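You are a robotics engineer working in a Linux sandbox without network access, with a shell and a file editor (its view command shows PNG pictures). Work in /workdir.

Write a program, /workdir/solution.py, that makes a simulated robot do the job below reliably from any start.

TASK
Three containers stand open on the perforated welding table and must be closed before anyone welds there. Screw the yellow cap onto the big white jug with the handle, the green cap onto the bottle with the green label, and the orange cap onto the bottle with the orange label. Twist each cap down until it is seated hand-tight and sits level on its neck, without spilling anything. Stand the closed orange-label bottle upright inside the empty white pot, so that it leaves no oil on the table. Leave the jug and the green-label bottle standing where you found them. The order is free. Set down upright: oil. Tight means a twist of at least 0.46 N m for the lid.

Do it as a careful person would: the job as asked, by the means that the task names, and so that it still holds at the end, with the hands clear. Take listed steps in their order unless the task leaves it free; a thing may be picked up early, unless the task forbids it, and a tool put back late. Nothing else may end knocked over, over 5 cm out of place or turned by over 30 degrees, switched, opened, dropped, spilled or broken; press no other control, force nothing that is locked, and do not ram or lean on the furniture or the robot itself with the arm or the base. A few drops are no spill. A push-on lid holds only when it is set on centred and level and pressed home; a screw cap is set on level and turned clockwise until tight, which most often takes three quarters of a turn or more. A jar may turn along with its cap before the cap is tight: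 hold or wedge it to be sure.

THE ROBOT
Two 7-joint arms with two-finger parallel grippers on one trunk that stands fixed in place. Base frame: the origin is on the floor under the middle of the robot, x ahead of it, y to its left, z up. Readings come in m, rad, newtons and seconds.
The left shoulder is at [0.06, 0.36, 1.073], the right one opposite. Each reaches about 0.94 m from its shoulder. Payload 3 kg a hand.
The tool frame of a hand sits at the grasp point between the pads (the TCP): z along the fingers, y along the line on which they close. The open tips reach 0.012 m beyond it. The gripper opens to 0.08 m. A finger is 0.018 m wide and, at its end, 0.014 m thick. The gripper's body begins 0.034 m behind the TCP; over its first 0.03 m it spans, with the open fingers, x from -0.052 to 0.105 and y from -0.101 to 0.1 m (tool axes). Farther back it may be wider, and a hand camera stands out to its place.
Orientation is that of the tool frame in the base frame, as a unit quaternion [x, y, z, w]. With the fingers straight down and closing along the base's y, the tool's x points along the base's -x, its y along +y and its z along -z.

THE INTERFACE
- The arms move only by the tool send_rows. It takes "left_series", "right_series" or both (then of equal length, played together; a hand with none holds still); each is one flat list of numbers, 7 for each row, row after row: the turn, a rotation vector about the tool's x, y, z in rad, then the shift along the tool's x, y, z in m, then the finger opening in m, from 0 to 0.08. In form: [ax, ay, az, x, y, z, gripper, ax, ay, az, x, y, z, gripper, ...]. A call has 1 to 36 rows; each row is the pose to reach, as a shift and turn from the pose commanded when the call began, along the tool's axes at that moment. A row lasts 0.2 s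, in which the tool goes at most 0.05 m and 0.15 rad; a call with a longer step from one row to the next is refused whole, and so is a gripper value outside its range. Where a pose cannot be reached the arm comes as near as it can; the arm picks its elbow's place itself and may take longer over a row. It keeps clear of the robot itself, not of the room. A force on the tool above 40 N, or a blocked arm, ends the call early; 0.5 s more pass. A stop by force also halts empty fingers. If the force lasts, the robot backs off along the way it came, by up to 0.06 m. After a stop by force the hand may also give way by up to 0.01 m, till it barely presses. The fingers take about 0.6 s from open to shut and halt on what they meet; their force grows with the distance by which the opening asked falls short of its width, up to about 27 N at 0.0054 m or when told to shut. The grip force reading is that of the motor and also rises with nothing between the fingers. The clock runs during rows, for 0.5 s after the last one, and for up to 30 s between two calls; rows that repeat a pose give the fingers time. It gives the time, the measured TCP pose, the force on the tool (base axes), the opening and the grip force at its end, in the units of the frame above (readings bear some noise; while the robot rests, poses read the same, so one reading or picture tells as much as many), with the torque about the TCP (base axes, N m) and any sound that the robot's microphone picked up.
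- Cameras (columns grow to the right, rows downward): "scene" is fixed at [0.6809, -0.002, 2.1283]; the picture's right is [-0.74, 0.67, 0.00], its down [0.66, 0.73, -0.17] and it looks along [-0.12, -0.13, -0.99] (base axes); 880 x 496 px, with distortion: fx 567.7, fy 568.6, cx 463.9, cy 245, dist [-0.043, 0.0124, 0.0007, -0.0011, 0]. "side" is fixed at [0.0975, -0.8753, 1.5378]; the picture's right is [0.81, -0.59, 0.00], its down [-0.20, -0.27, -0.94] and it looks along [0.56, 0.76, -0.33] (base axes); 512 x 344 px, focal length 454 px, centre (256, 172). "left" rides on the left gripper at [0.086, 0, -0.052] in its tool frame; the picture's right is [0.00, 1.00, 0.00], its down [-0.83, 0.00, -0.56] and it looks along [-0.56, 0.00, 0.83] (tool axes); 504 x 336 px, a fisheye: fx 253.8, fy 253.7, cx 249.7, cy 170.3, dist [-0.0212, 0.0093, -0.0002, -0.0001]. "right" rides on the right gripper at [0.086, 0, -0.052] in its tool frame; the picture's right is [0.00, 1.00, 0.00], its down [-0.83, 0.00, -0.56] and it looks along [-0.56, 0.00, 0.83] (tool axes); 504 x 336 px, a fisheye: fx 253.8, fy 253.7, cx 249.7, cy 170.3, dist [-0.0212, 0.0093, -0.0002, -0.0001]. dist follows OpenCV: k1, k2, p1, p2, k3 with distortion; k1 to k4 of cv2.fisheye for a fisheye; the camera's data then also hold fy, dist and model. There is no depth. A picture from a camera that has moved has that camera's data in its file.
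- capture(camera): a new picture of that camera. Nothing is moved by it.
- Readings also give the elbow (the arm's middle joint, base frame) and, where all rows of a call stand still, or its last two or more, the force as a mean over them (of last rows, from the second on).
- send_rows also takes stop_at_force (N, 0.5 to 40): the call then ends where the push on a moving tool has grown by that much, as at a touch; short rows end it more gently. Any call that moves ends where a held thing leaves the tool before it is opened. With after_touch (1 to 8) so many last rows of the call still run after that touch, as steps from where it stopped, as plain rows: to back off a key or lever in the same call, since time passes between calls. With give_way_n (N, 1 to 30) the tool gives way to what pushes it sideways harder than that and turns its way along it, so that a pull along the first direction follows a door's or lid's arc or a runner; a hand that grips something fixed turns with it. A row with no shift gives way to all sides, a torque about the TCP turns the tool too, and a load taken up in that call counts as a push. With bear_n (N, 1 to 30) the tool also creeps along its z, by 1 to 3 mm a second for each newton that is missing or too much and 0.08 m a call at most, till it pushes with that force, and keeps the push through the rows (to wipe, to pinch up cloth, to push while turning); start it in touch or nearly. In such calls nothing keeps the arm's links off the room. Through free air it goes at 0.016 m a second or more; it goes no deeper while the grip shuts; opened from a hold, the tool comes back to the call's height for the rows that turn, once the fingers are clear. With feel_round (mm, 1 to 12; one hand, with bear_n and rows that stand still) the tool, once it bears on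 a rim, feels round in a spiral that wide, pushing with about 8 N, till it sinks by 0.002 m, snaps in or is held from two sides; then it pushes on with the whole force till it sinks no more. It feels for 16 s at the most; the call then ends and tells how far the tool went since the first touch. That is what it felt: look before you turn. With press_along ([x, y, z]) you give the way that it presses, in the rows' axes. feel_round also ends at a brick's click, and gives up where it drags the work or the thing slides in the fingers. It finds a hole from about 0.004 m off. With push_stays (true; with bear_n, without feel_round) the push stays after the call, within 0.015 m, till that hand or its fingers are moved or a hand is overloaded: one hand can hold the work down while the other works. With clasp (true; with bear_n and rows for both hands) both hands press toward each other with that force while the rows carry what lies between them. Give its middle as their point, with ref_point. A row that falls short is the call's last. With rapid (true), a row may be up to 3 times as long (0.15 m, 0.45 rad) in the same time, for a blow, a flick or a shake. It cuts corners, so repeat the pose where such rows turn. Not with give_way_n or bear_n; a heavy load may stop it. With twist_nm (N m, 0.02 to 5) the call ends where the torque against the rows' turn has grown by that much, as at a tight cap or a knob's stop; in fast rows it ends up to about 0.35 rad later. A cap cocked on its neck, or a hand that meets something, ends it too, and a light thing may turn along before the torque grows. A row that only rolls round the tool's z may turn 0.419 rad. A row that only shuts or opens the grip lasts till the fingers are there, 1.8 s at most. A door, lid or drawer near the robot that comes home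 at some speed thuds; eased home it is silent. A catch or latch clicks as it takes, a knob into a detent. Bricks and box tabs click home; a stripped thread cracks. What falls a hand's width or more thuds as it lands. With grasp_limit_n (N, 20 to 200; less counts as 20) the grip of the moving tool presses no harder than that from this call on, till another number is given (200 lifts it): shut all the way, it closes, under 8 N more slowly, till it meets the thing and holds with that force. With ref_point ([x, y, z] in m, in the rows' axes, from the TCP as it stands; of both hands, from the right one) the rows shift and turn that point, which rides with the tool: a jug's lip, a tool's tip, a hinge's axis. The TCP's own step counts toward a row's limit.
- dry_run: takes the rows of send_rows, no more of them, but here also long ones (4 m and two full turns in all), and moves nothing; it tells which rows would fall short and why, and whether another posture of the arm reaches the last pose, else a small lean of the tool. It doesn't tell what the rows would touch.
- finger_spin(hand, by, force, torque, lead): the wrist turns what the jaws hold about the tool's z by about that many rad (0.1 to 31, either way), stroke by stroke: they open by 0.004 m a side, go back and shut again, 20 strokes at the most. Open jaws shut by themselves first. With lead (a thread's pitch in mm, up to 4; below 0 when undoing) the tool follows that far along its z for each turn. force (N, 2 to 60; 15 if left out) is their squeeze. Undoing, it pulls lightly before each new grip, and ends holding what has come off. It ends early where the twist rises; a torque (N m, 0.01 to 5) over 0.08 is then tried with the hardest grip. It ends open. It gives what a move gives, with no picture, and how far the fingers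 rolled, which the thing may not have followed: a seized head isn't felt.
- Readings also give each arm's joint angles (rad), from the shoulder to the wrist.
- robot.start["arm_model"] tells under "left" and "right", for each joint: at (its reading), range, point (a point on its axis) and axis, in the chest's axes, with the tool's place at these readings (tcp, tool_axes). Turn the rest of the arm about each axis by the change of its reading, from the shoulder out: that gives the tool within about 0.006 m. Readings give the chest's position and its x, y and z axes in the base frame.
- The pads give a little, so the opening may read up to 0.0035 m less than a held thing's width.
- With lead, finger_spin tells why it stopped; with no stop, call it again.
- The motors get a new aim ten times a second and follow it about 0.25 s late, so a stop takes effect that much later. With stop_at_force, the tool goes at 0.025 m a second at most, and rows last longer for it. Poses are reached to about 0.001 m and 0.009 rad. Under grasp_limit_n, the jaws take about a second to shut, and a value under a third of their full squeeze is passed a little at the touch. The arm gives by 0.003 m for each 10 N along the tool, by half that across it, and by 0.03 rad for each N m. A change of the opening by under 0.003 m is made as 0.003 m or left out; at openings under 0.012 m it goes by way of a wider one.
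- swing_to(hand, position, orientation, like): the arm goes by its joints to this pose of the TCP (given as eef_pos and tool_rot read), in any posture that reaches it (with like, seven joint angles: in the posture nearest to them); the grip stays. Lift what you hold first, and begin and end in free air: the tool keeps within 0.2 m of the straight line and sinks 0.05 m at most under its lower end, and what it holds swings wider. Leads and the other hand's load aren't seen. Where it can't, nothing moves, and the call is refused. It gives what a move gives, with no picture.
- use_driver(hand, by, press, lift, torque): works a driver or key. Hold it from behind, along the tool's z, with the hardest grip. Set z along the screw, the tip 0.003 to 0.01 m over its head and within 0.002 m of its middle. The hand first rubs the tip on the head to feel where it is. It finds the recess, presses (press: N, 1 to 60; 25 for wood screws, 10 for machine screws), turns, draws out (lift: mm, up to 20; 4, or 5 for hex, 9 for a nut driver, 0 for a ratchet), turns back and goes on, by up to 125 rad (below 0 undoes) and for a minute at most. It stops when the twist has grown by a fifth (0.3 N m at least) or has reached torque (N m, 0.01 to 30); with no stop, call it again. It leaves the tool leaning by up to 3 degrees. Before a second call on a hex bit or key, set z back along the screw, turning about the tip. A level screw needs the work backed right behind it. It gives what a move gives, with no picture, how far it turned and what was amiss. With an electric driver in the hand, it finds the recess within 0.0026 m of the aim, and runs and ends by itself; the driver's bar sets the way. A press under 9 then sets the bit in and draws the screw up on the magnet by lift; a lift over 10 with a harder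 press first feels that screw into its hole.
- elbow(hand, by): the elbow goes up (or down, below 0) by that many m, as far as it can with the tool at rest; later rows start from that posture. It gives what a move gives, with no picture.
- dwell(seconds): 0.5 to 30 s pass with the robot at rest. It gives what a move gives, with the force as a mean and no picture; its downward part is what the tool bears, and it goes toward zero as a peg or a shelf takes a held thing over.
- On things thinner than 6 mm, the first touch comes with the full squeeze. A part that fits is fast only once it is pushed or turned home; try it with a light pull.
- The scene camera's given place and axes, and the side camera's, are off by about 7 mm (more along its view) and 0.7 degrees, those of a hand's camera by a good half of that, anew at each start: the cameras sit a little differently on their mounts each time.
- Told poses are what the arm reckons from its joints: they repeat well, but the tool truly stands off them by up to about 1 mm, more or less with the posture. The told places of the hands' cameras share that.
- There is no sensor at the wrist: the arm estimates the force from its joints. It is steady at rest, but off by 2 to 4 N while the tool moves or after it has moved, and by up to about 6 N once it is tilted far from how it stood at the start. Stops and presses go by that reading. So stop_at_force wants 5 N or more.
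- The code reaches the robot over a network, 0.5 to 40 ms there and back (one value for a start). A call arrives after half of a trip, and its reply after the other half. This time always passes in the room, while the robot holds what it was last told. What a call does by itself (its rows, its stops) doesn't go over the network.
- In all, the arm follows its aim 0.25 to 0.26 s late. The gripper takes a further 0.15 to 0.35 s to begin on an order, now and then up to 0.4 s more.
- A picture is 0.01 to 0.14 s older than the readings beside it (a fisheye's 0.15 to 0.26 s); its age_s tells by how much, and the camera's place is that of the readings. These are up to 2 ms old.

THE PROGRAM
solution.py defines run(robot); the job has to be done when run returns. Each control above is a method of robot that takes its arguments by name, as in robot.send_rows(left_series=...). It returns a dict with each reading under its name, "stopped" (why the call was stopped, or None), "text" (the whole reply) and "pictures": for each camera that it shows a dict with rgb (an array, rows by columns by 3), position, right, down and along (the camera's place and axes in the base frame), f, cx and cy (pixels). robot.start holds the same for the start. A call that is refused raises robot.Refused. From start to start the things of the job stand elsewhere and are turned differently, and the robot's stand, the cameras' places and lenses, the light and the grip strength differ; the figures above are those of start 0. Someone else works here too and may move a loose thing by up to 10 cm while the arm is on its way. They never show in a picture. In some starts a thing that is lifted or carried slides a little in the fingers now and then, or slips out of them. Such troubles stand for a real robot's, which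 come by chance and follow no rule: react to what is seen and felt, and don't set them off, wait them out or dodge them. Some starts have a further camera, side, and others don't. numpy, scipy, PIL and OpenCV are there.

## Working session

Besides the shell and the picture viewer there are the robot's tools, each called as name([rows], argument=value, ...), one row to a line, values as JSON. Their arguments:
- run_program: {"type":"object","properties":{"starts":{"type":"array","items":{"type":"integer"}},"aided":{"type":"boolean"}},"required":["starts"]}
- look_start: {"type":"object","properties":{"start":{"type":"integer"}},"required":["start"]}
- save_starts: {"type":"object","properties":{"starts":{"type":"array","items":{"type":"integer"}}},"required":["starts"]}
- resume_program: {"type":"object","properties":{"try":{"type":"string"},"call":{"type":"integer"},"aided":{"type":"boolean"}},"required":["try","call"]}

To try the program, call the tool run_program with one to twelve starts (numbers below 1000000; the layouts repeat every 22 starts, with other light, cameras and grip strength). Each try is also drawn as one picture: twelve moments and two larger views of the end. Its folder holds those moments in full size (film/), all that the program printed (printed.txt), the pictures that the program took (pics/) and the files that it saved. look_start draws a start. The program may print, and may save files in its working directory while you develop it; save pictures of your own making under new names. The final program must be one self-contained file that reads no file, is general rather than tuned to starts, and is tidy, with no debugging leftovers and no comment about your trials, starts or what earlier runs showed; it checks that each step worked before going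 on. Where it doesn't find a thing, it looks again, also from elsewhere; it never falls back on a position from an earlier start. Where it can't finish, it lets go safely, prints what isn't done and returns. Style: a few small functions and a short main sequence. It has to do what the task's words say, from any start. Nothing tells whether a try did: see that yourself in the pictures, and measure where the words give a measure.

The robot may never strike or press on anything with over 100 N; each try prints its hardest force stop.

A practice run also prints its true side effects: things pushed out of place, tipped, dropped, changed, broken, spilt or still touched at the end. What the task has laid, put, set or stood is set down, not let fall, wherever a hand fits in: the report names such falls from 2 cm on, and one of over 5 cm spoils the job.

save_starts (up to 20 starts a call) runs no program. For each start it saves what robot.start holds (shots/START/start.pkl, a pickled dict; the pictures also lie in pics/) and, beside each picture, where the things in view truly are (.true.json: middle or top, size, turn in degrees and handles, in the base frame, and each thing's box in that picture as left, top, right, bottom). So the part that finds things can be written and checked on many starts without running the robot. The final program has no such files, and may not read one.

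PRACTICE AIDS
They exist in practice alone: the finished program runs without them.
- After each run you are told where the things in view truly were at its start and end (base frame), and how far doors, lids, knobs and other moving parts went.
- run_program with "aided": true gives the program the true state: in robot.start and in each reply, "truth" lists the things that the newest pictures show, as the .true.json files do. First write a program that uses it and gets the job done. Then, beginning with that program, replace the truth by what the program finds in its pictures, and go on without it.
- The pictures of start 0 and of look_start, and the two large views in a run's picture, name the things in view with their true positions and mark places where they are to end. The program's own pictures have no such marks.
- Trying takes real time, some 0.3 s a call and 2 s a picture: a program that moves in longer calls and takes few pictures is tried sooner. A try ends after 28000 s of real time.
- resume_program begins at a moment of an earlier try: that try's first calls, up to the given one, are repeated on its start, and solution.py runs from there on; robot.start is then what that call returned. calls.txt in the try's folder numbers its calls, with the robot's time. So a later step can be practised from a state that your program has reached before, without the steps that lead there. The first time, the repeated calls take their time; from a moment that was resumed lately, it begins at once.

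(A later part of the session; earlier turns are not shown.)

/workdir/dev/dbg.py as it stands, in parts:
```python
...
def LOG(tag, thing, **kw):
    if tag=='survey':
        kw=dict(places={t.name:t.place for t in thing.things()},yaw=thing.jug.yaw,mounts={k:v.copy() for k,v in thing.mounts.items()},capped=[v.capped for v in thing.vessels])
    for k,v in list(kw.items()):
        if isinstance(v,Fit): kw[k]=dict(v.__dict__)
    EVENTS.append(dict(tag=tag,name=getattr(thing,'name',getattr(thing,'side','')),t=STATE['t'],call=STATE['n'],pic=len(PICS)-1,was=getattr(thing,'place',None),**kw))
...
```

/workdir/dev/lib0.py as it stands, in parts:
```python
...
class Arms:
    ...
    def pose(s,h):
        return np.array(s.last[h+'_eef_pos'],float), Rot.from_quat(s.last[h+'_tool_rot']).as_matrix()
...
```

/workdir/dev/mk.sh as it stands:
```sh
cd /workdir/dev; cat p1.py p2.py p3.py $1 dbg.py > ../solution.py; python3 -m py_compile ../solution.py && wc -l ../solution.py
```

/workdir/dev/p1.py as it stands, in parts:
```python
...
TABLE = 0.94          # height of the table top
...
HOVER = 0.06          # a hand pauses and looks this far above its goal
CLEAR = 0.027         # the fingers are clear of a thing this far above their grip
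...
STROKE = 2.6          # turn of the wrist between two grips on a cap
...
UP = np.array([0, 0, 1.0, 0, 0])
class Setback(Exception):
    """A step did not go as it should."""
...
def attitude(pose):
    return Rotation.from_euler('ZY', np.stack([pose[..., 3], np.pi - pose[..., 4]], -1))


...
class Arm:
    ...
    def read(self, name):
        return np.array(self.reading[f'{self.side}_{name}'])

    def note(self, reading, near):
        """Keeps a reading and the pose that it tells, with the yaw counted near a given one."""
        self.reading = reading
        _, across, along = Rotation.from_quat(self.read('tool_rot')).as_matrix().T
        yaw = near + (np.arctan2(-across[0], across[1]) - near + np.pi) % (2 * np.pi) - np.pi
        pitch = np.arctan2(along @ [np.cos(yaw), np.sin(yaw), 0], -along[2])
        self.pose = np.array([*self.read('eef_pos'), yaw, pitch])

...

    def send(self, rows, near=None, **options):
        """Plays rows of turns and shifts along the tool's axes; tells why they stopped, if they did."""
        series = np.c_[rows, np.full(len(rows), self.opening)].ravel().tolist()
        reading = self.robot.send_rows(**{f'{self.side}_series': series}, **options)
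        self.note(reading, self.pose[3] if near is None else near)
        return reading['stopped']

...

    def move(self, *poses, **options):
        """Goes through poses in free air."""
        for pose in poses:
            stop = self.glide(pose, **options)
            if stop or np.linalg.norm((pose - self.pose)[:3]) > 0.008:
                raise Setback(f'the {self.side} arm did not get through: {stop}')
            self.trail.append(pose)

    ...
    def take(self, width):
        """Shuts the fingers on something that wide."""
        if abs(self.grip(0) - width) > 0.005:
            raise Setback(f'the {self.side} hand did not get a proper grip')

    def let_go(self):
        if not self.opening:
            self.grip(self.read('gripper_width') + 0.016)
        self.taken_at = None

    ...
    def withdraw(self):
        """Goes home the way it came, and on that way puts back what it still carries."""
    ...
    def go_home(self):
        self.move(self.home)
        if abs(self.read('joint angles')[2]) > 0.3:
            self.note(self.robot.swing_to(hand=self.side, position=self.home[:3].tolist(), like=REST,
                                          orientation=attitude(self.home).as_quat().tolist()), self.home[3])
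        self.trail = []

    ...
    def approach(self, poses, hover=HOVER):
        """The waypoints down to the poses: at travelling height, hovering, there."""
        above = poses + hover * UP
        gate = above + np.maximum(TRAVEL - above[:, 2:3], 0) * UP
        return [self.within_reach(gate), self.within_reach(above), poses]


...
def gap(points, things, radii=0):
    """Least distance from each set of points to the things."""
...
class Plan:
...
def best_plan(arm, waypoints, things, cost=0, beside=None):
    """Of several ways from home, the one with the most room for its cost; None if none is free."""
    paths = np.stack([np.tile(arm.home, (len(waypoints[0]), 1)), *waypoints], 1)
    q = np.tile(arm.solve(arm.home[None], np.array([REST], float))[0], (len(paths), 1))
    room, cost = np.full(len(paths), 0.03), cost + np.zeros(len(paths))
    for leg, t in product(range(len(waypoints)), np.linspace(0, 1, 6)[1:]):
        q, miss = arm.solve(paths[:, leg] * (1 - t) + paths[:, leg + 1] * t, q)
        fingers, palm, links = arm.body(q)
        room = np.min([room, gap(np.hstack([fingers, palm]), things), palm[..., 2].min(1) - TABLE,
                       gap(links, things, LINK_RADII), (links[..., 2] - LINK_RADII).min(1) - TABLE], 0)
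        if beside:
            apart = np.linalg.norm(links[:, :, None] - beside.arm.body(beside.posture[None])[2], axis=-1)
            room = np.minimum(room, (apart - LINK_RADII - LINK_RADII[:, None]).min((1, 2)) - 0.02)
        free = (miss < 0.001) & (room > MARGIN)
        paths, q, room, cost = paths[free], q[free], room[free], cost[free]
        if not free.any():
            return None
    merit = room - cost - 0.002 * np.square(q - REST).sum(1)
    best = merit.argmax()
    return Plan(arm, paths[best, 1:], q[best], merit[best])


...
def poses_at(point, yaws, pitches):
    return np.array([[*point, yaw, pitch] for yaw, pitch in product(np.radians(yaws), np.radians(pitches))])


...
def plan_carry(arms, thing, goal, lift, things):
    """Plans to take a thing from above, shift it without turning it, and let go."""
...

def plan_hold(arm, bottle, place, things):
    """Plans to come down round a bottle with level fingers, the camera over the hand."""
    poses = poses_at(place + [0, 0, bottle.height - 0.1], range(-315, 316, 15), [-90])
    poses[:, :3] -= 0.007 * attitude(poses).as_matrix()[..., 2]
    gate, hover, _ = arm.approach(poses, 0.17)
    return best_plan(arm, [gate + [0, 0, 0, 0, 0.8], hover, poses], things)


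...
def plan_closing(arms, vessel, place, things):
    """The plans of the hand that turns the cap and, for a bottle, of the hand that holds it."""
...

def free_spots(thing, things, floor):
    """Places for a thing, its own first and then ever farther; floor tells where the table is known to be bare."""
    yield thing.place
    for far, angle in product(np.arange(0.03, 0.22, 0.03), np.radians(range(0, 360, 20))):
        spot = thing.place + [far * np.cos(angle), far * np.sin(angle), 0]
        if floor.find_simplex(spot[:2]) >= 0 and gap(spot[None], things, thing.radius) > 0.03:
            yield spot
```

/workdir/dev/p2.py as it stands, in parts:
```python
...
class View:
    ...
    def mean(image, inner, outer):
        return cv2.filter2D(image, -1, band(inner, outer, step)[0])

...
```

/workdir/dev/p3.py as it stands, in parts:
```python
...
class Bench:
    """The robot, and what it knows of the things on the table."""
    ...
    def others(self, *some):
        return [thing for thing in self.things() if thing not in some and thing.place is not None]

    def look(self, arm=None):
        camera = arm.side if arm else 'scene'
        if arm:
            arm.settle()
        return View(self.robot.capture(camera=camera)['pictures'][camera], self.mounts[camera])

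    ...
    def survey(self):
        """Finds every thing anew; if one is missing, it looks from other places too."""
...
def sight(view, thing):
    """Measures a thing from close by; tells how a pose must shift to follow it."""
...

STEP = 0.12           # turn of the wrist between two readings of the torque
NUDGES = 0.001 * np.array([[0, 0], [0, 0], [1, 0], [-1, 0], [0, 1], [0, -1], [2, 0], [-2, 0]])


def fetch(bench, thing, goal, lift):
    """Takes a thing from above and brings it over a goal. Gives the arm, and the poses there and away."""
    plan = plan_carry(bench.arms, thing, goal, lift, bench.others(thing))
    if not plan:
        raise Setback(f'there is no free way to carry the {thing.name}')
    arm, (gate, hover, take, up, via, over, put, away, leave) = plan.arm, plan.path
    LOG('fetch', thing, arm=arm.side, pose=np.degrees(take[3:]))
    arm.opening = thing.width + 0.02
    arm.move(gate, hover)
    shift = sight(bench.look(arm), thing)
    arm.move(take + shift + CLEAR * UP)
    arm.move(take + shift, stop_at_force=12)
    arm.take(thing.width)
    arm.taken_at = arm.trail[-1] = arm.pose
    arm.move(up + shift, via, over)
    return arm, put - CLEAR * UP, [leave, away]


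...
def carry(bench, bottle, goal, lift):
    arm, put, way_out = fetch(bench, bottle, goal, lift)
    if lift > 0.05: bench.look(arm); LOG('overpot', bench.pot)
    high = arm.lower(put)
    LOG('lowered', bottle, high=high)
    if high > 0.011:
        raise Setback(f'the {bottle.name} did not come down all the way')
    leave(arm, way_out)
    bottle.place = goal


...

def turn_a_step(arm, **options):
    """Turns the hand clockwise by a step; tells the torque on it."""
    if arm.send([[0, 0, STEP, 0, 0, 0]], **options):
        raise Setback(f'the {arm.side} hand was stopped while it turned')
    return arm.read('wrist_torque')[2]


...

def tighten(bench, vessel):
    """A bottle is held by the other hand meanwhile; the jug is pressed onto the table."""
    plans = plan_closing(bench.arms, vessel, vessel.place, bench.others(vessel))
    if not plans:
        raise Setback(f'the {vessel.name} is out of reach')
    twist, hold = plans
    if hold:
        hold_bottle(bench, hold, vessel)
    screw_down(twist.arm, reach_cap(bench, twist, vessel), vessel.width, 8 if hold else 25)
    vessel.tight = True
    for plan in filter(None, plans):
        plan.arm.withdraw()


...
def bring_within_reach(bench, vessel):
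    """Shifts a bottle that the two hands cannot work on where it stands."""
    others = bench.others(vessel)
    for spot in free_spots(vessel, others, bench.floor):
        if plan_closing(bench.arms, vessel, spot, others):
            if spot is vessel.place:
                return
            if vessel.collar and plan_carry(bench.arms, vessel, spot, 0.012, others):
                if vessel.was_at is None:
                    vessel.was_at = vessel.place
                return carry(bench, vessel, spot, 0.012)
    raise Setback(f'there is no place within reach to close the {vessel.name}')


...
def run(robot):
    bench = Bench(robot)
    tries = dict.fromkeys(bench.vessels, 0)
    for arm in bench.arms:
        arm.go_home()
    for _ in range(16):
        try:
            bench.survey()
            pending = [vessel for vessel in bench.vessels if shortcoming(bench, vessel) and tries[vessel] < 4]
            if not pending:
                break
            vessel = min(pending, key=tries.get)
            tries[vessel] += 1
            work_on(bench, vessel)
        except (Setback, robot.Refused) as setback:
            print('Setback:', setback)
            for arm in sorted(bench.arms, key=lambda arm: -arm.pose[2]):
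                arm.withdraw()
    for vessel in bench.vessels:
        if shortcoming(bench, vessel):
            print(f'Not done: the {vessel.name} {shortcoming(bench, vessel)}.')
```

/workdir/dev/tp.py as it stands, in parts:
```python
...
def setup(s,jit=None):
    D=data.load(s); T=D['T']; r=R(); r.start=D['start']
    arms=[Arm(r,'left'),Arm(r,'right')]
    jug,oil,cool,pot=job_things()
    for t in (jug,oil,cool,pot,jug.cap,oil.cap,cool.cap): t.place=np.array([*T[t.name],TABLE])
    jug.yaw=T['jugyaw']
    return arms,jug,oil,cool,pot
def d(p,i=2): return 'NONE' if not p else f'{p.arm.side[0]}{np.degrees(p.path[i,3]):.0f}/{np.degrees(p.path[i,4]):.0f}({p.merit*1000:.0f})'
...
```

View /workdir/dev/m1.png

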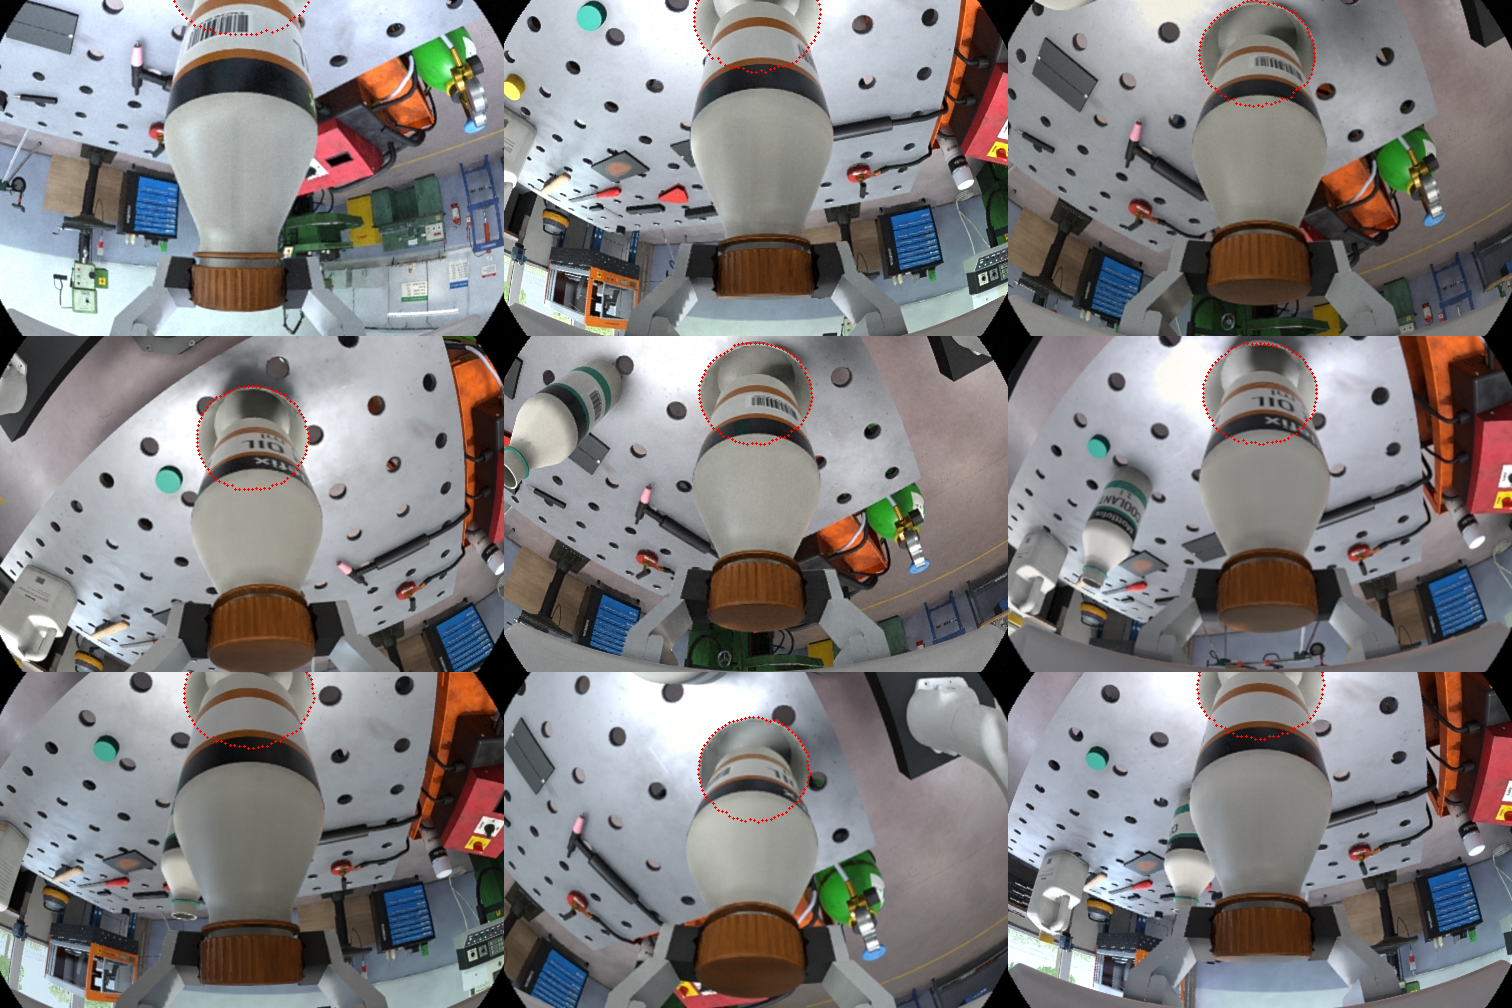

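```bash
cd /workdir/dev; python3 - <<'EOF'
s=open('p1.py').read()
old=s[s.index("    def send(self"):s.index("    def move(self")]
new='''    def series(self, rows):
        return {f'{self.side}_series': np.c_[rows, np.full(len(rows), self.opening)].ravel().tolist()}

    def rows_to(self, poses):
        """The turns and shifts, along the tool's axes, that lead to the poses."""
        back = Rotation.from_quat(self.read('tool_rot')).inv()
        return np.c_[(back * attitude(poses)).as_rotvec(), back.apply(poses[:, :3] - self.pose[:3])]

    def can_follow(self, path):
        poses = np.linspace(path[:-1], path[1:], 4, axis=1)[:, 1:].reshape(-1, 5)
        return 'fall short' not in self.robot.dry_run(**self.series(self.rows_to(poses)))['text']

    def send(self, rows, near=None, **options):
        """Plays rows; tells why they stopped, if they did."""
        self.note(self.robot.send_rows(**self.series(rows), **options), self.pose[3] if near is None else near)
        return self.reading['stopped']

    def glide(self, goal, pace=0.04, **options):
        """Goes straight to a pose; tells why it stopped, if it did."""
        way = goal - self.pose
        count = int(max(np.linalg.norm(way[:3]) / pace, np.linalg.norm(way[3:]) / 0.13)) + 1
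        for poses in np.array_split(np.linspace(self.pose, goal, count + 1)[1:], count // 20 + 1):
            if self.send(self.rows_to(poses), poses[-1, 3], **options):
                return self.reading['stopped']
        return None

'''
s=s.replace(old,new)
s=s.replace('''    best = merit.argmax()
    return Plan(arm, paths[best, 1:], q[best], merit[best])
''','''    return next((Plan(arm, paths[best, 1:], q[best], merit[best])
                 for best in np.argsort(-merit) if arm.can_follow(paths[best])), None)
''')
old=s[s.index("def free_spots"):]
new='''def free_spots(near, radius, things, floor):
    """Places with room for a thing, ever farther from a given one; floor tells where the table is bare."""
    for far, angle in product(np.arange(0.03, 0.22, 0.03), np.radians(range(0, 360, 20))):
        spot = near + [far * np.cos(angle), far * np.sin(angle), 0]
        if floor.find_simplex(spot[:2]) >= 0 and gap(spot[None], things, radius) > 0.03:
            yield spot
'''
s=s.replace(old,new)
s=s.replace('''def plan_hold(arm''','''def plan_put(arm, cap, things, floor):
    """Plans to lay a cap down on a free spot between the arms."""
    for spot in free_spots(np.array([0.5, -0.05, TABLE]), 0.06, things, floor):
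        plan = best_plan(arm, arm.approach(poses_at(spot + [0, 0, cap.grip], range(-90, 91, 15), [0])), things)
        if plan:
            return plan
    return None


def plan_hold(arm''')
open('p1.py','w').write(s)

s=open('p3.py').read()
s=s.replace("""STEP = 0.12           # turn of the wrist between two readings of the torque
""","")
old=s[s.index("def turn_a_step"):s.index("def tighten")]
new='''def turn_a_step(arm, step, **options):
    """Turns the hand clockwise; tells the torque on it."""
    if arm.send([[0, 0, step, 0, 0, 0]], **options):
        raise Setback(f'the {arm.side} hand was stopped while it turned')
    return arm.read('wrist_torque')[2]


def is_tight(twists):
    """Whether the twist has risen well above what is asked, or the vessel slides along under it.

    Once it slides, only part of the twist is left by the time the hand has come to rest."""
    return np.mean(twists[-3:]) > 0.55 or np.mean(twists[-15:]) > 0.28


def screw_down(arm, pose, width, push):
    """Turns the cap till it is tight, bearing down on it, in steps that get finer as it resists."""
    idle, twists = np.mean([turn_a_step(arm, 0.12) for _ in range(8)]), [0] * 15
    for _ in range(3):
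        arm.glide(pose + 0.002 * UP)
        arm.glide(pose)
        arm.take(width)
        arm.send(np.zeros((12, 6)), bear_n=push)
        while pose[3] - arm.pose[3] < STROKE - 0.1 and not is_tight(twists):
            twists.append(turn_a_step(arm, 0.05 if max(twists[-2:]) > 0.2 else 0.12, bear_n=push) - idle)
        LOG('stroke', arm, idle=idle, twists=twists[15:], force=arm.read('contact_force'), grip=arm.read('grasp_force'), dz=arm.pose[2] - pose[2])
        arm.send([[0, 0, 0, 0, 0, -0.0004 * push]])
        arm.let_go()
        if is_tight(twists):
            return
    raise Setback('the cap does not get tight')


'''
s=s.replace(old,new).replace("8 if hold else 25","8 if hold else 30")
old=s[s.index("    others = bench.others(vessel)\n    for spot"):s.index("    raise Setback(f'there is no place within")]
new='''    others = bench.others(vessel)
    if plan_closing(bench.arms, vessel, vessel.place, others):
        return
    for spot in free_spots(vessel.place, vessel.radius, others, bench.floor) if vessel.collar else ():
        if plan_closing(bench.arms, vessel, spot, others) and plan_carry(bench.arms, vessel, spot, 0.012, others):
            if vessel.was_at is None:
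                vessel.was_at = vessel.place
            carry(bench, vessel, spot, 0.012)
            return
'''
s=s.replace(old,new)
s=s.replace("    if lift > 0.05: bench.look(arm); LOG('overpot', bench.pot)\n","")
s=s.replace('''def fetch(bench''','''def turn_over(bench, giver, cap):
    """Passes a cap that was taken upside down to the other hand, which lays it down the right way up."""
    taker = bench.arms[giver.sign > 0]
    plan = plan_put(taker, cap, bench.others(cap), bench.floor)
    if not plan:
        raise Setback(f'there is no room to turn the {cap.name} over')
    gate, hover, put = plan.path
    giver.move(*giver.trail[-2::-1], giver.home)
    giver.move(np.array([0.5, 0, 1.36, giver.sign * np.pi / 2, giver.taken_at[4] - np.pi / 2]))
    facing = np.array([0.5, 0.0855 * taker.sign, 1.36, taker.sign * np.pi / 2, -np.pi / 2])
    roll, reach = (np.linspace(0, 1, 6)[1:, None] * end for end in ([0, 0, ROLL * taker.sign * np.pi / 2, 0, 0, 0], [0, 0, 0, 0, 0, 0.07]))
    taker.opening = cap.width + 0.02
    taker.move(facing)
    LOG('hand', taker, why=taker.send(roll), q=taker.read('joint angles'), gq=giver.read('joint angles'), text=taker.reading['text'][-330:-130])
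    try:
        LOG('hand', taker, why=taker.send(reach, stop_at_force=12), pos=taker.pose, g=giver.pose, text=taker.reading['text'][-330:-130])
        taker.take(cap.width)
        LOG('hand', taker, force=taker.read('contact_force'), w=taker.read('gripper_width'))
        giver.let_go()
        giver.trail, taker.taken_at = [], put
        taker.trail = [gate, hover, put, hover, gate, taker.home, facing]
    finally:
        taker.send(-reach)
        taker.send(-roll, facing[3])
    giver.withdraw()
    taker.withdraw()

ROLL = 1


def fetch(bench''')
open('p3.py','w').write(s)
EOF
cat > e21.py <<'EOF'

def experiment(robot):
    global ROLL
    bench = Bench(robot)
    for arm in bench.arms: arm.go_home()
    J = [t for t in robot.start['truth'] if t['name'].startswith('grease')][0]['centre']
    ROLL = 1 if round(J[0] * 1000) in (629, 604, 551, 552) else -1
    print('ROLL', ROLL)
    def flip(vessel, tag):
        thing = vessel.cap
        plan = plan_carry(bench.arms, thing, vessel.place + [0, 0, vessel.seat], HOVER, bench.others(thing))
        if not plan: print('no plan', thing.name); return
        arm, (gate, hover, take, *_) = plan.arm, plan.path
        LOG('fetch', thing, arm=arm.side, pose=np.degrees(take[3:]))
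        arm.opening = thing.width + 0.02
        arm.move(gate, hover)
        shift = sight(bench.look(arm), thing); LOG(tag + 'hover', thing)
        arm.move(take + shift + CLEAR * UP)
        arm.move(take + shift, stop_at_force=12)
        arm.take(thing.width)
        arm.taken_at = arm.trail[-1] = arm.pose
        bench.look(arm); LOG(tag + 'held', thing, pose=arm.pose)
        turn_over(bench, arm, thing)
    for tag in 'up', 'down':
        bench.survey()
        for vessel in bench.vessels:
            try:
                flip(vessel, tag)
                if tag == 'up': bench.survey()
                else: break
            except (Setback, robot.Refused) as e:
                print('Setback', e)
                for arm in sorted(bench.arms, key=lambda arm: -arm.pose[2]): arm.withdraw()
                bench.survey()
    for vessel in bench.vessels[1:]:
        thing = vessel.cap
        plan = plan_carry(bench.arms, thing, vessel.place + [0, 0, vessel.seat], HOVER, bench.others(thing))
        if plan:
            plan.arm.opening = thing.width + 0.02
            plan.arm.move(*plan.path[:2]); sight(bench.look(plan.arm), thing); LOG('downhover', thing); plan.arm.withdraw()
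EOF
sed -i 's/    for tag in .up., .down.:\n        bench.survey()//' e21.py; python3 - <<'EOF'
s=open('/workdir/dev/e21.py').read()
s=s.replace("""    for tag in 'up', 'down':
        bench.survey()
""","""    bench.survey()
    for tag in 'up', 'down':
""")
open('/workdir/dev/e21.py','w').write(s)
EOF
sh mk.sh e21.py
```

```text
1034 ../solution.py
```

run_program(starts=[66,68,69,70,73,74,76,77], aided=true)

```text
start 66: the program ran to its end; ended at 497 s after 367 calls; force stops 0; side effects: none; picture: runs/028_start66/film.png
truly, at the start (base frame, m): grease remover jug middle [0.629, -0.417, 1.074], turned 46.0 degrees; coolant concentrate bottle middle [0.649, -0.023, 1.039], turned -102.0 degrees; gear oil bottle middle [0.766, -0.036, 1.029], turned -153.0 degrees; drip pot top [0.667, 0.196, 0.944], turned -113.0 degrees
truly, at the end (base frame, m): grease remover jug middle [0.629, -0.417, 1.074], turned 46.0 degrees; coolant concentrate bottle middle [0.649, -0.023, 1.039], turned -102.0 degrees; gear oil bottle middle [0.766, -0.036, 1.029], turned -153.0 degrees; drip pot top [0.667, 0.196, 0.944], turned -113.0 degrees
ROLL 1
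Setback there is no room to turn the yellow cap over
Setback there is no room to turn the orange cap over
Setback there is no room to turn the yellow cap over
Setback there is no room to turn the orange cap over
Setback there is no room to turn the green cap over
t 497.0 cpu 45

start 68: the program ran to its end; ended at 447 s after 332 calls; force stops 0; side effects: none; picture: runs/028_start68/film.png
truly, at the start (base frame, m): grease remover jug middle [0.604, -0.509, 1.074], turned -176.0 degrees; coolant concentrate bottle middle [0.648, -0.05, 1.039], turned 144.0 degrees; gear oil bottle middle [0.715, -0.214, 1.029], turned -180.0 degrees; drip pot top [0.622, 0.135, 0.944], turned 173.0 degrees
truly, at the end (base frame, m): grease remover jug middle [0.604, -0.509, 1.074], turned -176.0 degrees; coolant concentrate bottle middle [0.648, -0.05, 1.039], turned 144.0 degrees; gear oil bottle middle [0.715, -0.214, 1.029], turned -180.0 degrees; drip pot top [0.622, 0.135, 0.944], turned 173.0 degrees
ROLL 1
Setback there is no room to turn the yellow cap over
Setback there is no room to turn the orange cap over
Setback there is no room to turn the green cap over
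Setback there is no room to turn the yellow cap over
Setback there is no room to turn the orange cap over
Setback there is no room to turn the green cap over
t 447.1 cpu 44

start 69: the program ran to its end; ended at 443 s after 367 calls; force stops 0; side effects: none; picture: runs/028_start69/film.png
truly, at the start (base frame, m): grease remover jug middle [0.551, -0.526, 1.074], turned -159.0 degrees; coolant concentrate bottle middle [0.715, 0.039, 1.039], turned -14.0 degrees; gear oil bottle middle [0.608, -0.081, 1.029], turned -165.0 degrees; drip pot top [0.495, 0.138, 0.944], turned 138.0 degrees; drip pot middle [0.495, 0.138, 0.975], turned 138.0 degrees; lid middle [0.5, 0.0, 0.948], turned -90.0 degrees
truly, at the end (base frame, m): grease remover jug middle [0.551, -0.526, 1.074], turned -159.0 degrees; coolant concentrate bottle middle [0.715, 0.039, 1.039], turned -14.0 degrees; gear oil bottle middle [0.608, -0.081, 1.029], turned -165.0 degrees; drip pot top [0.495, 0.138, 0.944], turned 138.0 degrees
ROLL 1
Setback there is no room to turn the yellow cap over
Setback there is no room to turn the orange cap over
Setback there is no room to turn the green cap over
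Setback there is no room to turn the yellow cap over
Setback there is no room to turn the orange cap over
Setback there is no room to turn the green cap over
t 442.7 cpu 45

start 70: the program ran to its end; ended at 445 s after 468 calls; force stops 0; side effects: none; picture: runs/028_start70/film.png
truly, at the start (base frame, m): grease remover jug middle [0.552, -0.434, 1.074], turned -33.0 degrees; coolant concentrate bottle middle [0.693, 0.038, 1.039], turned 101.0 degrees; gear oil bottle middle [0.654, -0.135, 1.029], turned 179.0 degrees; drip pot top [0.536, 0.189, 0.944], turned -174.0 degrees; drip pot middle [0.536, 0.189, 0.975], turned -174.0 degrees; lid middle [0.5, 0.05, 0.948], turned -90.0 degrees
truly, at the end (base frame, m): grease remover jug middle [0.552, -0.434, 1.074], turned -33.0 degrees; coolant concentrate bottle middle [0.693, 0.038, 1.039], turned 101.0 degrees; gear oil bottle middle [0.654, -0.135, 1.029], turned 179.0 degrees; drip pot top [0.536, 0.189, 0.944], turned -174.0 degrees
ROLL 1
Setback there is no room to turn the yellow cap over
Setback there is no room to turn the orange cap over
Setback there is no room to turn the green cap over
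Setback there is no room to turn the yellow cap over
Setback there is no room to turn the orange cap over
Setback there is no room to turn the green cap over
t 444.7 cpu 45

start 73: the program ran to its end; ended at 438 s after 373 calls; force stops 0; side effects: none; picture: runs/028_start73/film.png
truly, at the start (base frame, m): grease remover jug middle [0.482, -0.512, 1.074], turned -99.0 degrees; coolant concentrate bottle middle [0.44, 0.082, 1.039], turned -1.0 degrees; gear oil bottle middle [0.619, -0.162, 1.029], turned -104.0 degrees; drip pot top [0.454, 0.23, 0.944], turned -18.0 degrees
truly, at the end (base frame, m): grease remover jug middle [0.482, -0.512, 1.074], turned -99.0 degrees; coolant concentrate bottle middle [0.44, 0.082, 1.039], turned -1.0 degrees; gear oil bottle middle [0.619, -0.162, 1.029], turned -104.0 degrees; drip pot top [0.454, 0.23, 0.944], turned -18.0 degrees
ROLL -1
Setback there is no room to turn the yellow cap over
Setback there is no room to turn the orange cap over
Setback there is no room to turn the green cap over
Setback there is no room to turn the yellow cap over
Setback there is no room to turn the orange cap over
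Setback there is no room to turn the green cap over
t 437.9 cpu 44

start 74: the program ran to its end; ended at 90 s after 63 calls; force stops 0; side effects: jug with cap/cap is still touched; picture: runs/028_start74/film.png
truly, at the start (base frame, m): grease remover jug middle [0.689, -0.389, 1.074], turned 92.0 degrees; coolant concentrate bottle middle [0.733, 0.168, 1.039], turned -34.0 degrees; gear oil bottle middle [0.662, -0.169, 1.029], turned -3.0 degrees; drip pot top [0.584, 0.372, 0.944], turned -99.0 degrees
truly, at the end (base frame, m): grease remover jug middle [0.689, -0.389, 1.074], turned 92.0 degrees; coolant concentrate bottle middle [0.733, 0.168, 1.039], turned -34.0 degrees; gear oil bottle middle [0.662, -0.169, 1.029], turned -3.0 degrees; drip pot top [0.584, 0.372, 0.944], turned -99.0 degrees; lid middle [0.501, 0.077, 1.359], turned -46.0 degrees; lid middle [0.55, 0.1, 0.948], turned -90.0 degrees; lid middle [0.55, -0.02, 0.948], turned -90.0 degrees
ROLL -1
Setback row 1 steps farther than a row can; nothing moved
                               ~~~~~~~~~~~~^^
  File "solution.py", line 195, in withdraw
    self.glide(self.trail.pop())
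    ~~~~~~~~~~^^^^^^^^^^^^^^^^^^
  File "solution.py", line 152, in glide
    if self.send(self.rows_to(poses), poses[-1, 3], **options):
       ~~~~~~~~~^^^^^^^^^^^^^^^^^^^^^^^^^^^^^^^^^^^^^^^^^^^^^^
  File "solution.py", line 144, in send
    self.note(self.robot.send_rows(**self.series(rows), **options), self.pose[3] if near is None else near)
              ~~~~~~~~~~~~~~~~~~~~^^^^^^^^^^^^^^^^^^^^^^^^^^^^^^^^
  File "solution.py", line 1018, in call
    r=f(**kw); STATE['n']+=1; STATE['t']=r.get('time_s',STATE['t'])
           ~~~~~~~~~~~~^^
Refused: row 1 steps farther than a row can; nothing moved

t 89.6 cpu 7

start 76: the program ran to its end; ended at 285 s after 213 calls; force stops 0; side effects: none; picture: runs/028_start76/film.png
truly, at the start (base frame, m): grease remover jug middle [0.74, -0.508, 1.074], turned 105.0 degrees; coolant concentrate bottle middle [0.647, 0.233, 1.039], turned 167.0 degrees; gear oil bottle middle [0.811, 0.012, 1.029], turned -176.0 degrees; drip pot top [0.811, 0.217, 0.944], turned -89.0 degrees
truly, at the end (base frame, m): grease remover jug middle [0.74, -0.508, 1.074], turned 105.0 degrees; coolant concentrate bottle middle [0.647, 0.233, 1.039], turned 167.0 degrees; gear oil bottle middle [0.811, 0.012, 1.029], turned -176.0 degrees; drip pot top [0.811, 0.217, 0.944], turned -89.0 degrees
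ROLL -1
Setback there is no room to turn the yellow cap over
no plan orange cap
Setback there is no room to turn the green cap over
Setback there is no room to turn the yellow cap over
no plan orange cap
t 285.4 cpu 32

start 77: the program ran to its end; ended at 437 s after 479 calls; force stops 0; side effects: none; picture: runs/028_start77/film.png
truly, at the start (base frame, m): grease remover jug middle [0.608, -0.332, 1.074], turned 32.0 degrees; coolant concentrate bottle middle [0.498, 0.28, 1.039], turned -106.0 degrees; gear oil bottle middle [0.683, 0.061, 1.029], turned 78.0 degrees; drip pot top [0.657, 0.336, 0.944], turned -143.0 degrees
truly, at the end (base frame, m): grease remover jug middle [0.608, -0.332, 1.074], turned 32.0 degrees; coolant concentrate bottle middle [0.498, 0.28, 1.039], turned -106.0 degrees; gear oil bottle middle [0.683, 0.061, 1.029], turned 78.0 degrees; drip pot top [0.657, 0.336, 0.944], turned -143.0 degrees
ROLL -1
Setback there is no room to turn the yellow cap over
Setback there is no room to turn the orange cap over
Setback there is no room to turn the green cap over
Setback there is no room to turn the yellow cap over
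Setback there is no room to turn the orange cap over
Setback there is no room to turn the green cap over
t 437.3 cpu 45
```

```bash
cd /workdir/dev; ls ../runs | tail -9 | tr '\n' ' '; python3 rep.py '028_start74' hand stop fetch | cut -c1-600; tail -12 ../runs/028_start74/calls.txt; grep -n "def turn_over" -A32 p3.py
```

```text
027_start77 028_start66 028_start68 028_start69 028_start70 028_start73 028_start74 028_start76 028_start77 == 028_start74 ROLL -1 | Setback row 1 steps farther than a row can; nothing moved |                                ~~~~~~~~~~~~^^ |   File "solution.py", line 195, in withdraw |     self.glide(self.trail.pop()) |     ~~~~~~~~~~^^^^^^^^^^^^^^^^^^ |   File "solution.py", line 152, in glide |     if self.send(self.rows_to(poses), poses[-1, 3], **options): |        ~~~~~~~~~^^^^^^^^^^^^^^^^^^^^^^^^^^^^^^^^^^^^^^^^^^^^^^ |   File "solution.py", line 144, in send |     self.note(self.robot.send_rows(**self.series(rows), **options), self.pose[3] if near is None else near) |               ~~~~~~~~~~~
  38 c30 p8 fetch yellowC {'arm': 'right', 'pose': [0.0, 0.0]}
  70 c49 p10 hand left {'why': None, 'q': [0.14, -0.353, 0.038, 2.173, 1.627, 1.403, 2.08], 'gq': [0.152, -0.281, 0.213, 2.096, 1.712, 1.244, 1.309], 'text': "right_gripper_width: 0.0469\nright_grasp_force: 30.7\nright_joint angles: [0.154, -0.281, 0.213, 2.094, 1.712, 1.243, 1.309]\nright_elbow: [0.047, -0.344, 1.3989]\nleft joints allow a turn about the tool'"}
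  74 c50 p10 hand left {'why': None, 'pos': [0.5005, 0.0159, 1.3604, 1.5752, -1.5688], 'g': [0.499, -0.0011, 1.3607, -1.5658, -1.5678], 'text': '22, -0.46]\nright_gripper_width: 0.0469\nright_grasp_force: 31.2\nright_joint angles: [0.154, -0.281, 0.213, 2.094, 1.712, 1.243, 1.309]\nright_elbow: [0.047, -0.344, 1.3989]\nleft joints allow a turn abou'}
  76 c51 p10 hand left {'force': [-1.2, 0.5, 2.3], 'w': 0.0469}
50 73.8 s send_rows
51 75.6 s send_rows
52 76.8 s send_rows
53 78.3 s send_rows
54 79.8 s send_rows
55 80.8 s dwell
56 83.3 s send_rows
57 85.8 s send_rows
58 86.9 s dwell
59 87.9 s dwell
60 88.6 s send_rows
61 89.6 s dwell
93:def turn_over(bench, giver, cap):
94-    """Passes a cap that was taken upside down to the other hand, which lays it down the right way up."""
95-    taker = bench.arms[giver.sign > 0]
96-    plan = plan_put(taker, cap, bench.others(cap), bench.floor)
97-    if not plan:
98-        raise Setback(f'there is no room to turn the {cap.name} over')
99-    gate, hover, put = plan.path
100-    giver.move(*giver.trail[-2::-1], giver.home)
101-    giver.move(np.array([0.5, 0, 1.36, giver.sign * np.pi / 2, giver.taken_at[4] - np.pi / 2]))
102-    facing = np.array([0.5, 0.0855 * taker.sign, 1.36, taker.sign * np.pi / 2, -np.pi / 2])
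103-    roll, reach = (np.linspace(0, 1, 6)[1:, None] * end for end in ([0, 0, ROLL * taker.sign * np.pi / 2, 0, 0, 0], [0, 0, 0, 0, 0, 0.07]))
104-    taker.opening = cap.width + 0.02
105-    taker.move(facing)
106-    LOG('hand', taker, why=taker.send(roll), q=taker.read('joint angles'), gq=giver.read('joint angles'), text=taker.reading['text'][-330:-130])
107-    try:
108-        LOG('hand', taker, why=taker.send(reach, stop_at_force=12), pos=taker.pose, g=giver.pose, text=taker.reading['text'][-330:-130])
109-        taker.take(cap.width)
110-        LOG('hand', taker, force=taker.read('contact_force'), w=taker.read('gripper_width'))
111-        giver.let_go()
112-        giver.trail, taker.taken_at = [], put
113-        taker.trail = [gate, hover, put, hover, gate, taker.home, facing]
114-    finally:
115-        taker.send(-reach)
116-        taker.send(-roll, facing[3])
117-    giver.withdraw()
118-    taker.withdraw()
119-
120-ROLL = 1
121-
122-
123-def fetch(bench, thing, goal, lift):
124-    """Takes a thing from above and brings it over a goal. Gives the arm, and the poses there and away."""
125-    plan = plan_carry(bench.arms, thing, goal, lift, bench.others(thing))
```

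View /workdir/runs/028_start74/film.png

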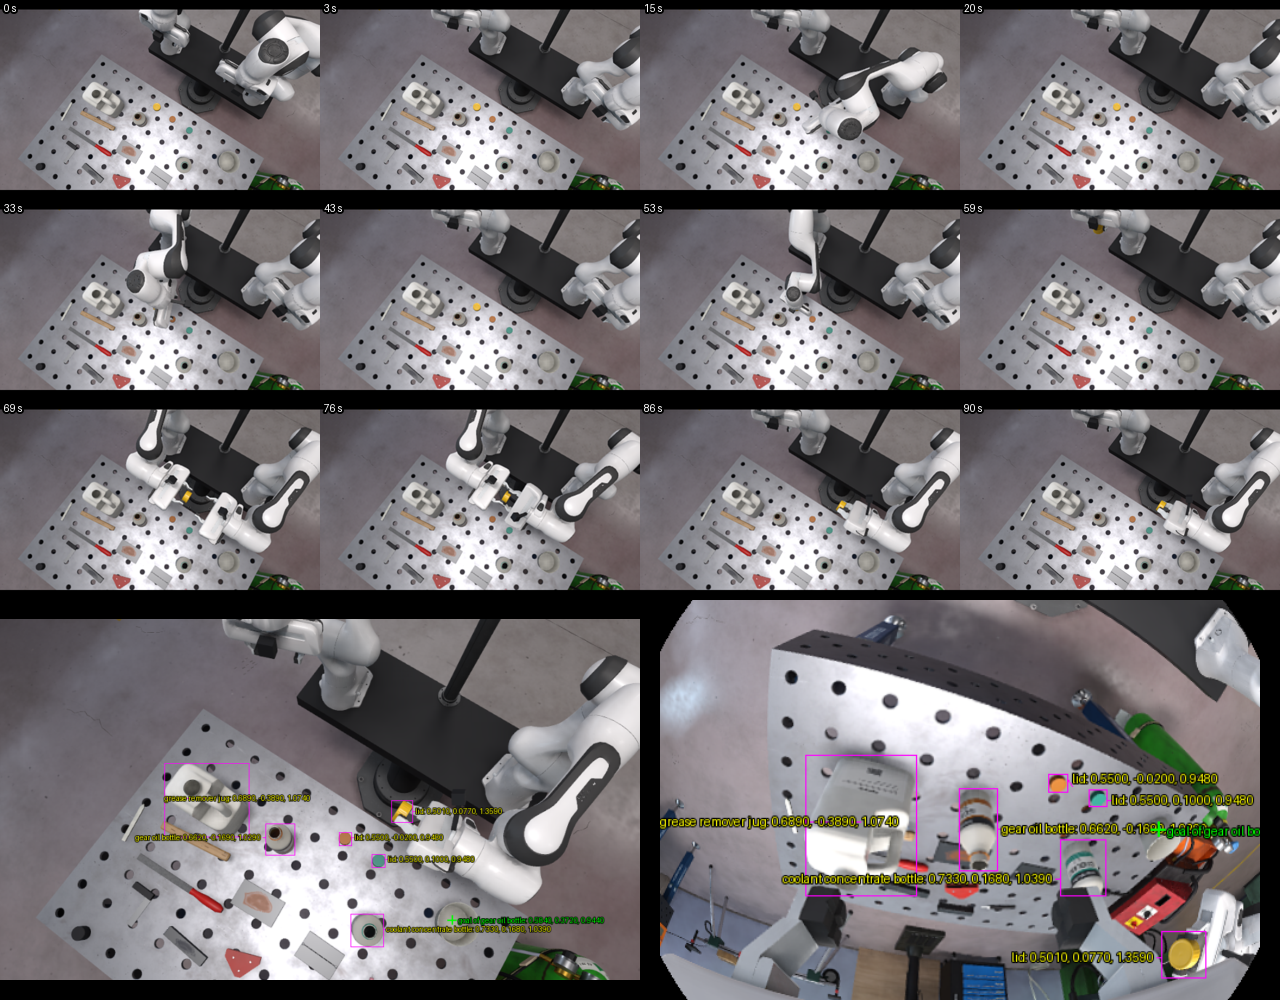

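```bash
cd /workdir/dev; cat > t22.py <<'EOF'
exec(open('tp.py').read().split("if __name__")[0])
Arm.can_follow=lambda s,p:True
for s in map(int,sys.argv[1:]):
    arms,jug,oil,cool,pot=setup(s)
    things=[jug,oil,cool,pot,jug.cap,oil.cap,cool.cap]; floor=Delaunay([t.place[:2] for t in things]); o=''
    for cap in things[4:]:
        for a in arms:
            p=plan_put(a,cap,[t for t in things if t is not cap],floor); o+=' '+(d(p)+str(np.round(p.path[2,:2],2)) if p else 'NONE')
        o+=' |'
    print(s,o,flush=True)
EOF
export OMP_NUM_THREADS=1; python3 t22.py 0 1 2 3 4 5 6 7 8 9 10 > o1.txt & python3 t22.py 11 12 13 14 15 16 17 18 19 20 21 > o2.txt; wait; cat o1.txt o2.txt
```

```text
0  NONE r60/0(19)[ 0.6  -0.23] | NONE r45/0(25)[ 0.64 -0.17] | NONE r75/0(6)[ 0.66 -0.18] |
1  NONE NONE | NONE NONE | NONE NONE |
2  NONE NONE | NONE r15/0(26)[ 0.57 -0.18] | NONE NONE |
3  l-90/0(6)[ 0.53 -0.23] r15/0(26)[ 0.53 -0.23] | NONE r45/0(25)[ 0.6  -0.23] | NONE r45/0(25)[ 0.6  -0.23] |
4  l-15/0(21)[ 0.53 -0.2 ] r15/0(14)[ 0.53 -0.2 ] | l-60/0(25)[ 0.52 -0.08] r15/0(25)[ 0.52 -0.08] | l45/0(20)[0.52 0.04] r45/0(25)[0.52 0.04] |
5  l-60/0(22)[ 0.53 -0.23] r60/0(25)[ 0.61 -0.15] | NONE r60/0(25)[ 0.61 -0.15] | NONE r60/0(25)[ 0.61 -0.15] |
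6  NONE r15/0(26)[ 0.6  -0.23] | NONE NONE | l-30/0(25)[ 0.61 -0.01] r0/0(24)[ 0.61 -0.01] |
7  l-75/0(22)[ 0.46 -0.26] r75/0(24)[ 0.56 -0.05] | l-75/0(7)[ 0.49 -0.11] r75/0(23)[ 0.56 -0.05] | NONE r90/0(24)[ 0.53 -0.04] |
8  l-60/0(24)[0.67 0.01] r75/0(12)[0.67 0.01] | l-45/0(25)[ 0.55 -0.01] r45/0(26)[ 0.55 -0.01] | l-60/0(24)[0.67 0.01] r75/0(10)[0.67 0.01] |
9  NONE r15/0(26)[ 0.6  -0.23] | l-45/0(23)[ 0.64 -0.1 ] r30/0(26)[ 0.64 -0.1 ] | l-15/0(25)[ 0.61 -0.01] r45/0(25)[ 0.61 -0.01] |
10  NONE r15/0(26)[ 0.66 -0.18] | NONE NONE | NONE r60/0(21)[0.66 0.08] |
11  l-60/0(24)[ 0.56 -0.15] r60/0(7)[ 0.56 -0.15] | l-15/0(24)[ 0.55 -0.01] r45/0(26)[ 0.55 -0.01] | l-45/0(5)[0.53 0.1 ] r45/0(25)[0.53 0.1 ] |
12  NONE NONE | NONE NONE | l-30/0(25)[0.64 0.07] r45/0(24)[0.64 0.07] |
13  l-60/0(24)[ 0.52 -0.14] r30/0(13)[ 0.57 -0.11] | l-90/0(24)[ 0.52 -0.03] r45/0(26)[ 0.52 -0.03] | NONE NONE |
14  l-75/0(22)[ 0.46 -0.26] r30/0(26)[ 0.53 -0.23] | NONE NONE | NONE NONE |
15  NONE r45/0(25)[ 0.66 -0.18] | l-90/0(0)[ 0.57 -0.18] r15/0(26)[ 0.57 -0.18] | NONE r45/0(25)[ 0.66 -0.18] |
16  l-75/0(21)[ 0.56 -0.03] r30/0(4)[ 0.56 -0.03] | l-75/0(19)[ 0.56 -0.03] r30/0(4)[ 0.56 -0.03] | l-75/0(19)[ 0.53 -0.04] r60/0(8)[ 0.52 -0.03] |
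17  l-15/0(21)[ 0.53 -0.2 ] r15/0(26)[ 0.53 -0.2 ] | l-60/0(25)[ 0.52 -0.08] r30/0(26)[ 0.52 -0.08] | l-15/0(25)[0.52 0.04] r45/0(25)[0.52 0.04] |
18  l0/0(21)[ 0.56 -0.15] r30/0(26)[ 0.56 -0.15] | l-15/0(24)[ 0.55 -0.01] r15/0(25)[ 0.55 -0.01] | NONE NONE |
19  l-30/0(26)[0.53 0.13] r90/0(6)[0.53 0.13] | l-75/0(24)[ 0.52 -0.17] r30/0(26)[ 0.52 -0.17] | l-30/0(26)[0.53 0.13] r90/0(5)[0.53 0.13] |
20  l-90/0(23)[ 0.53 -0.1 ] r30/0(26)[ 0.53 -0.1 ] | l-30/0(25)[ 0.48 -0.02] r45/0(26)[ 0.48 -0.02] | l-90/0(0)[ 0.56 -0.15] r90/0(24)[0.53 0.1 ] |
21  l0/0(20)[ 0.57 -0.18] r45/0(19)[ 0.57 -0.18] | l0/0(16)[ 0.56 -0.07] r30/0(26)[ 0.56 -0.07] | NONE NONE |
```

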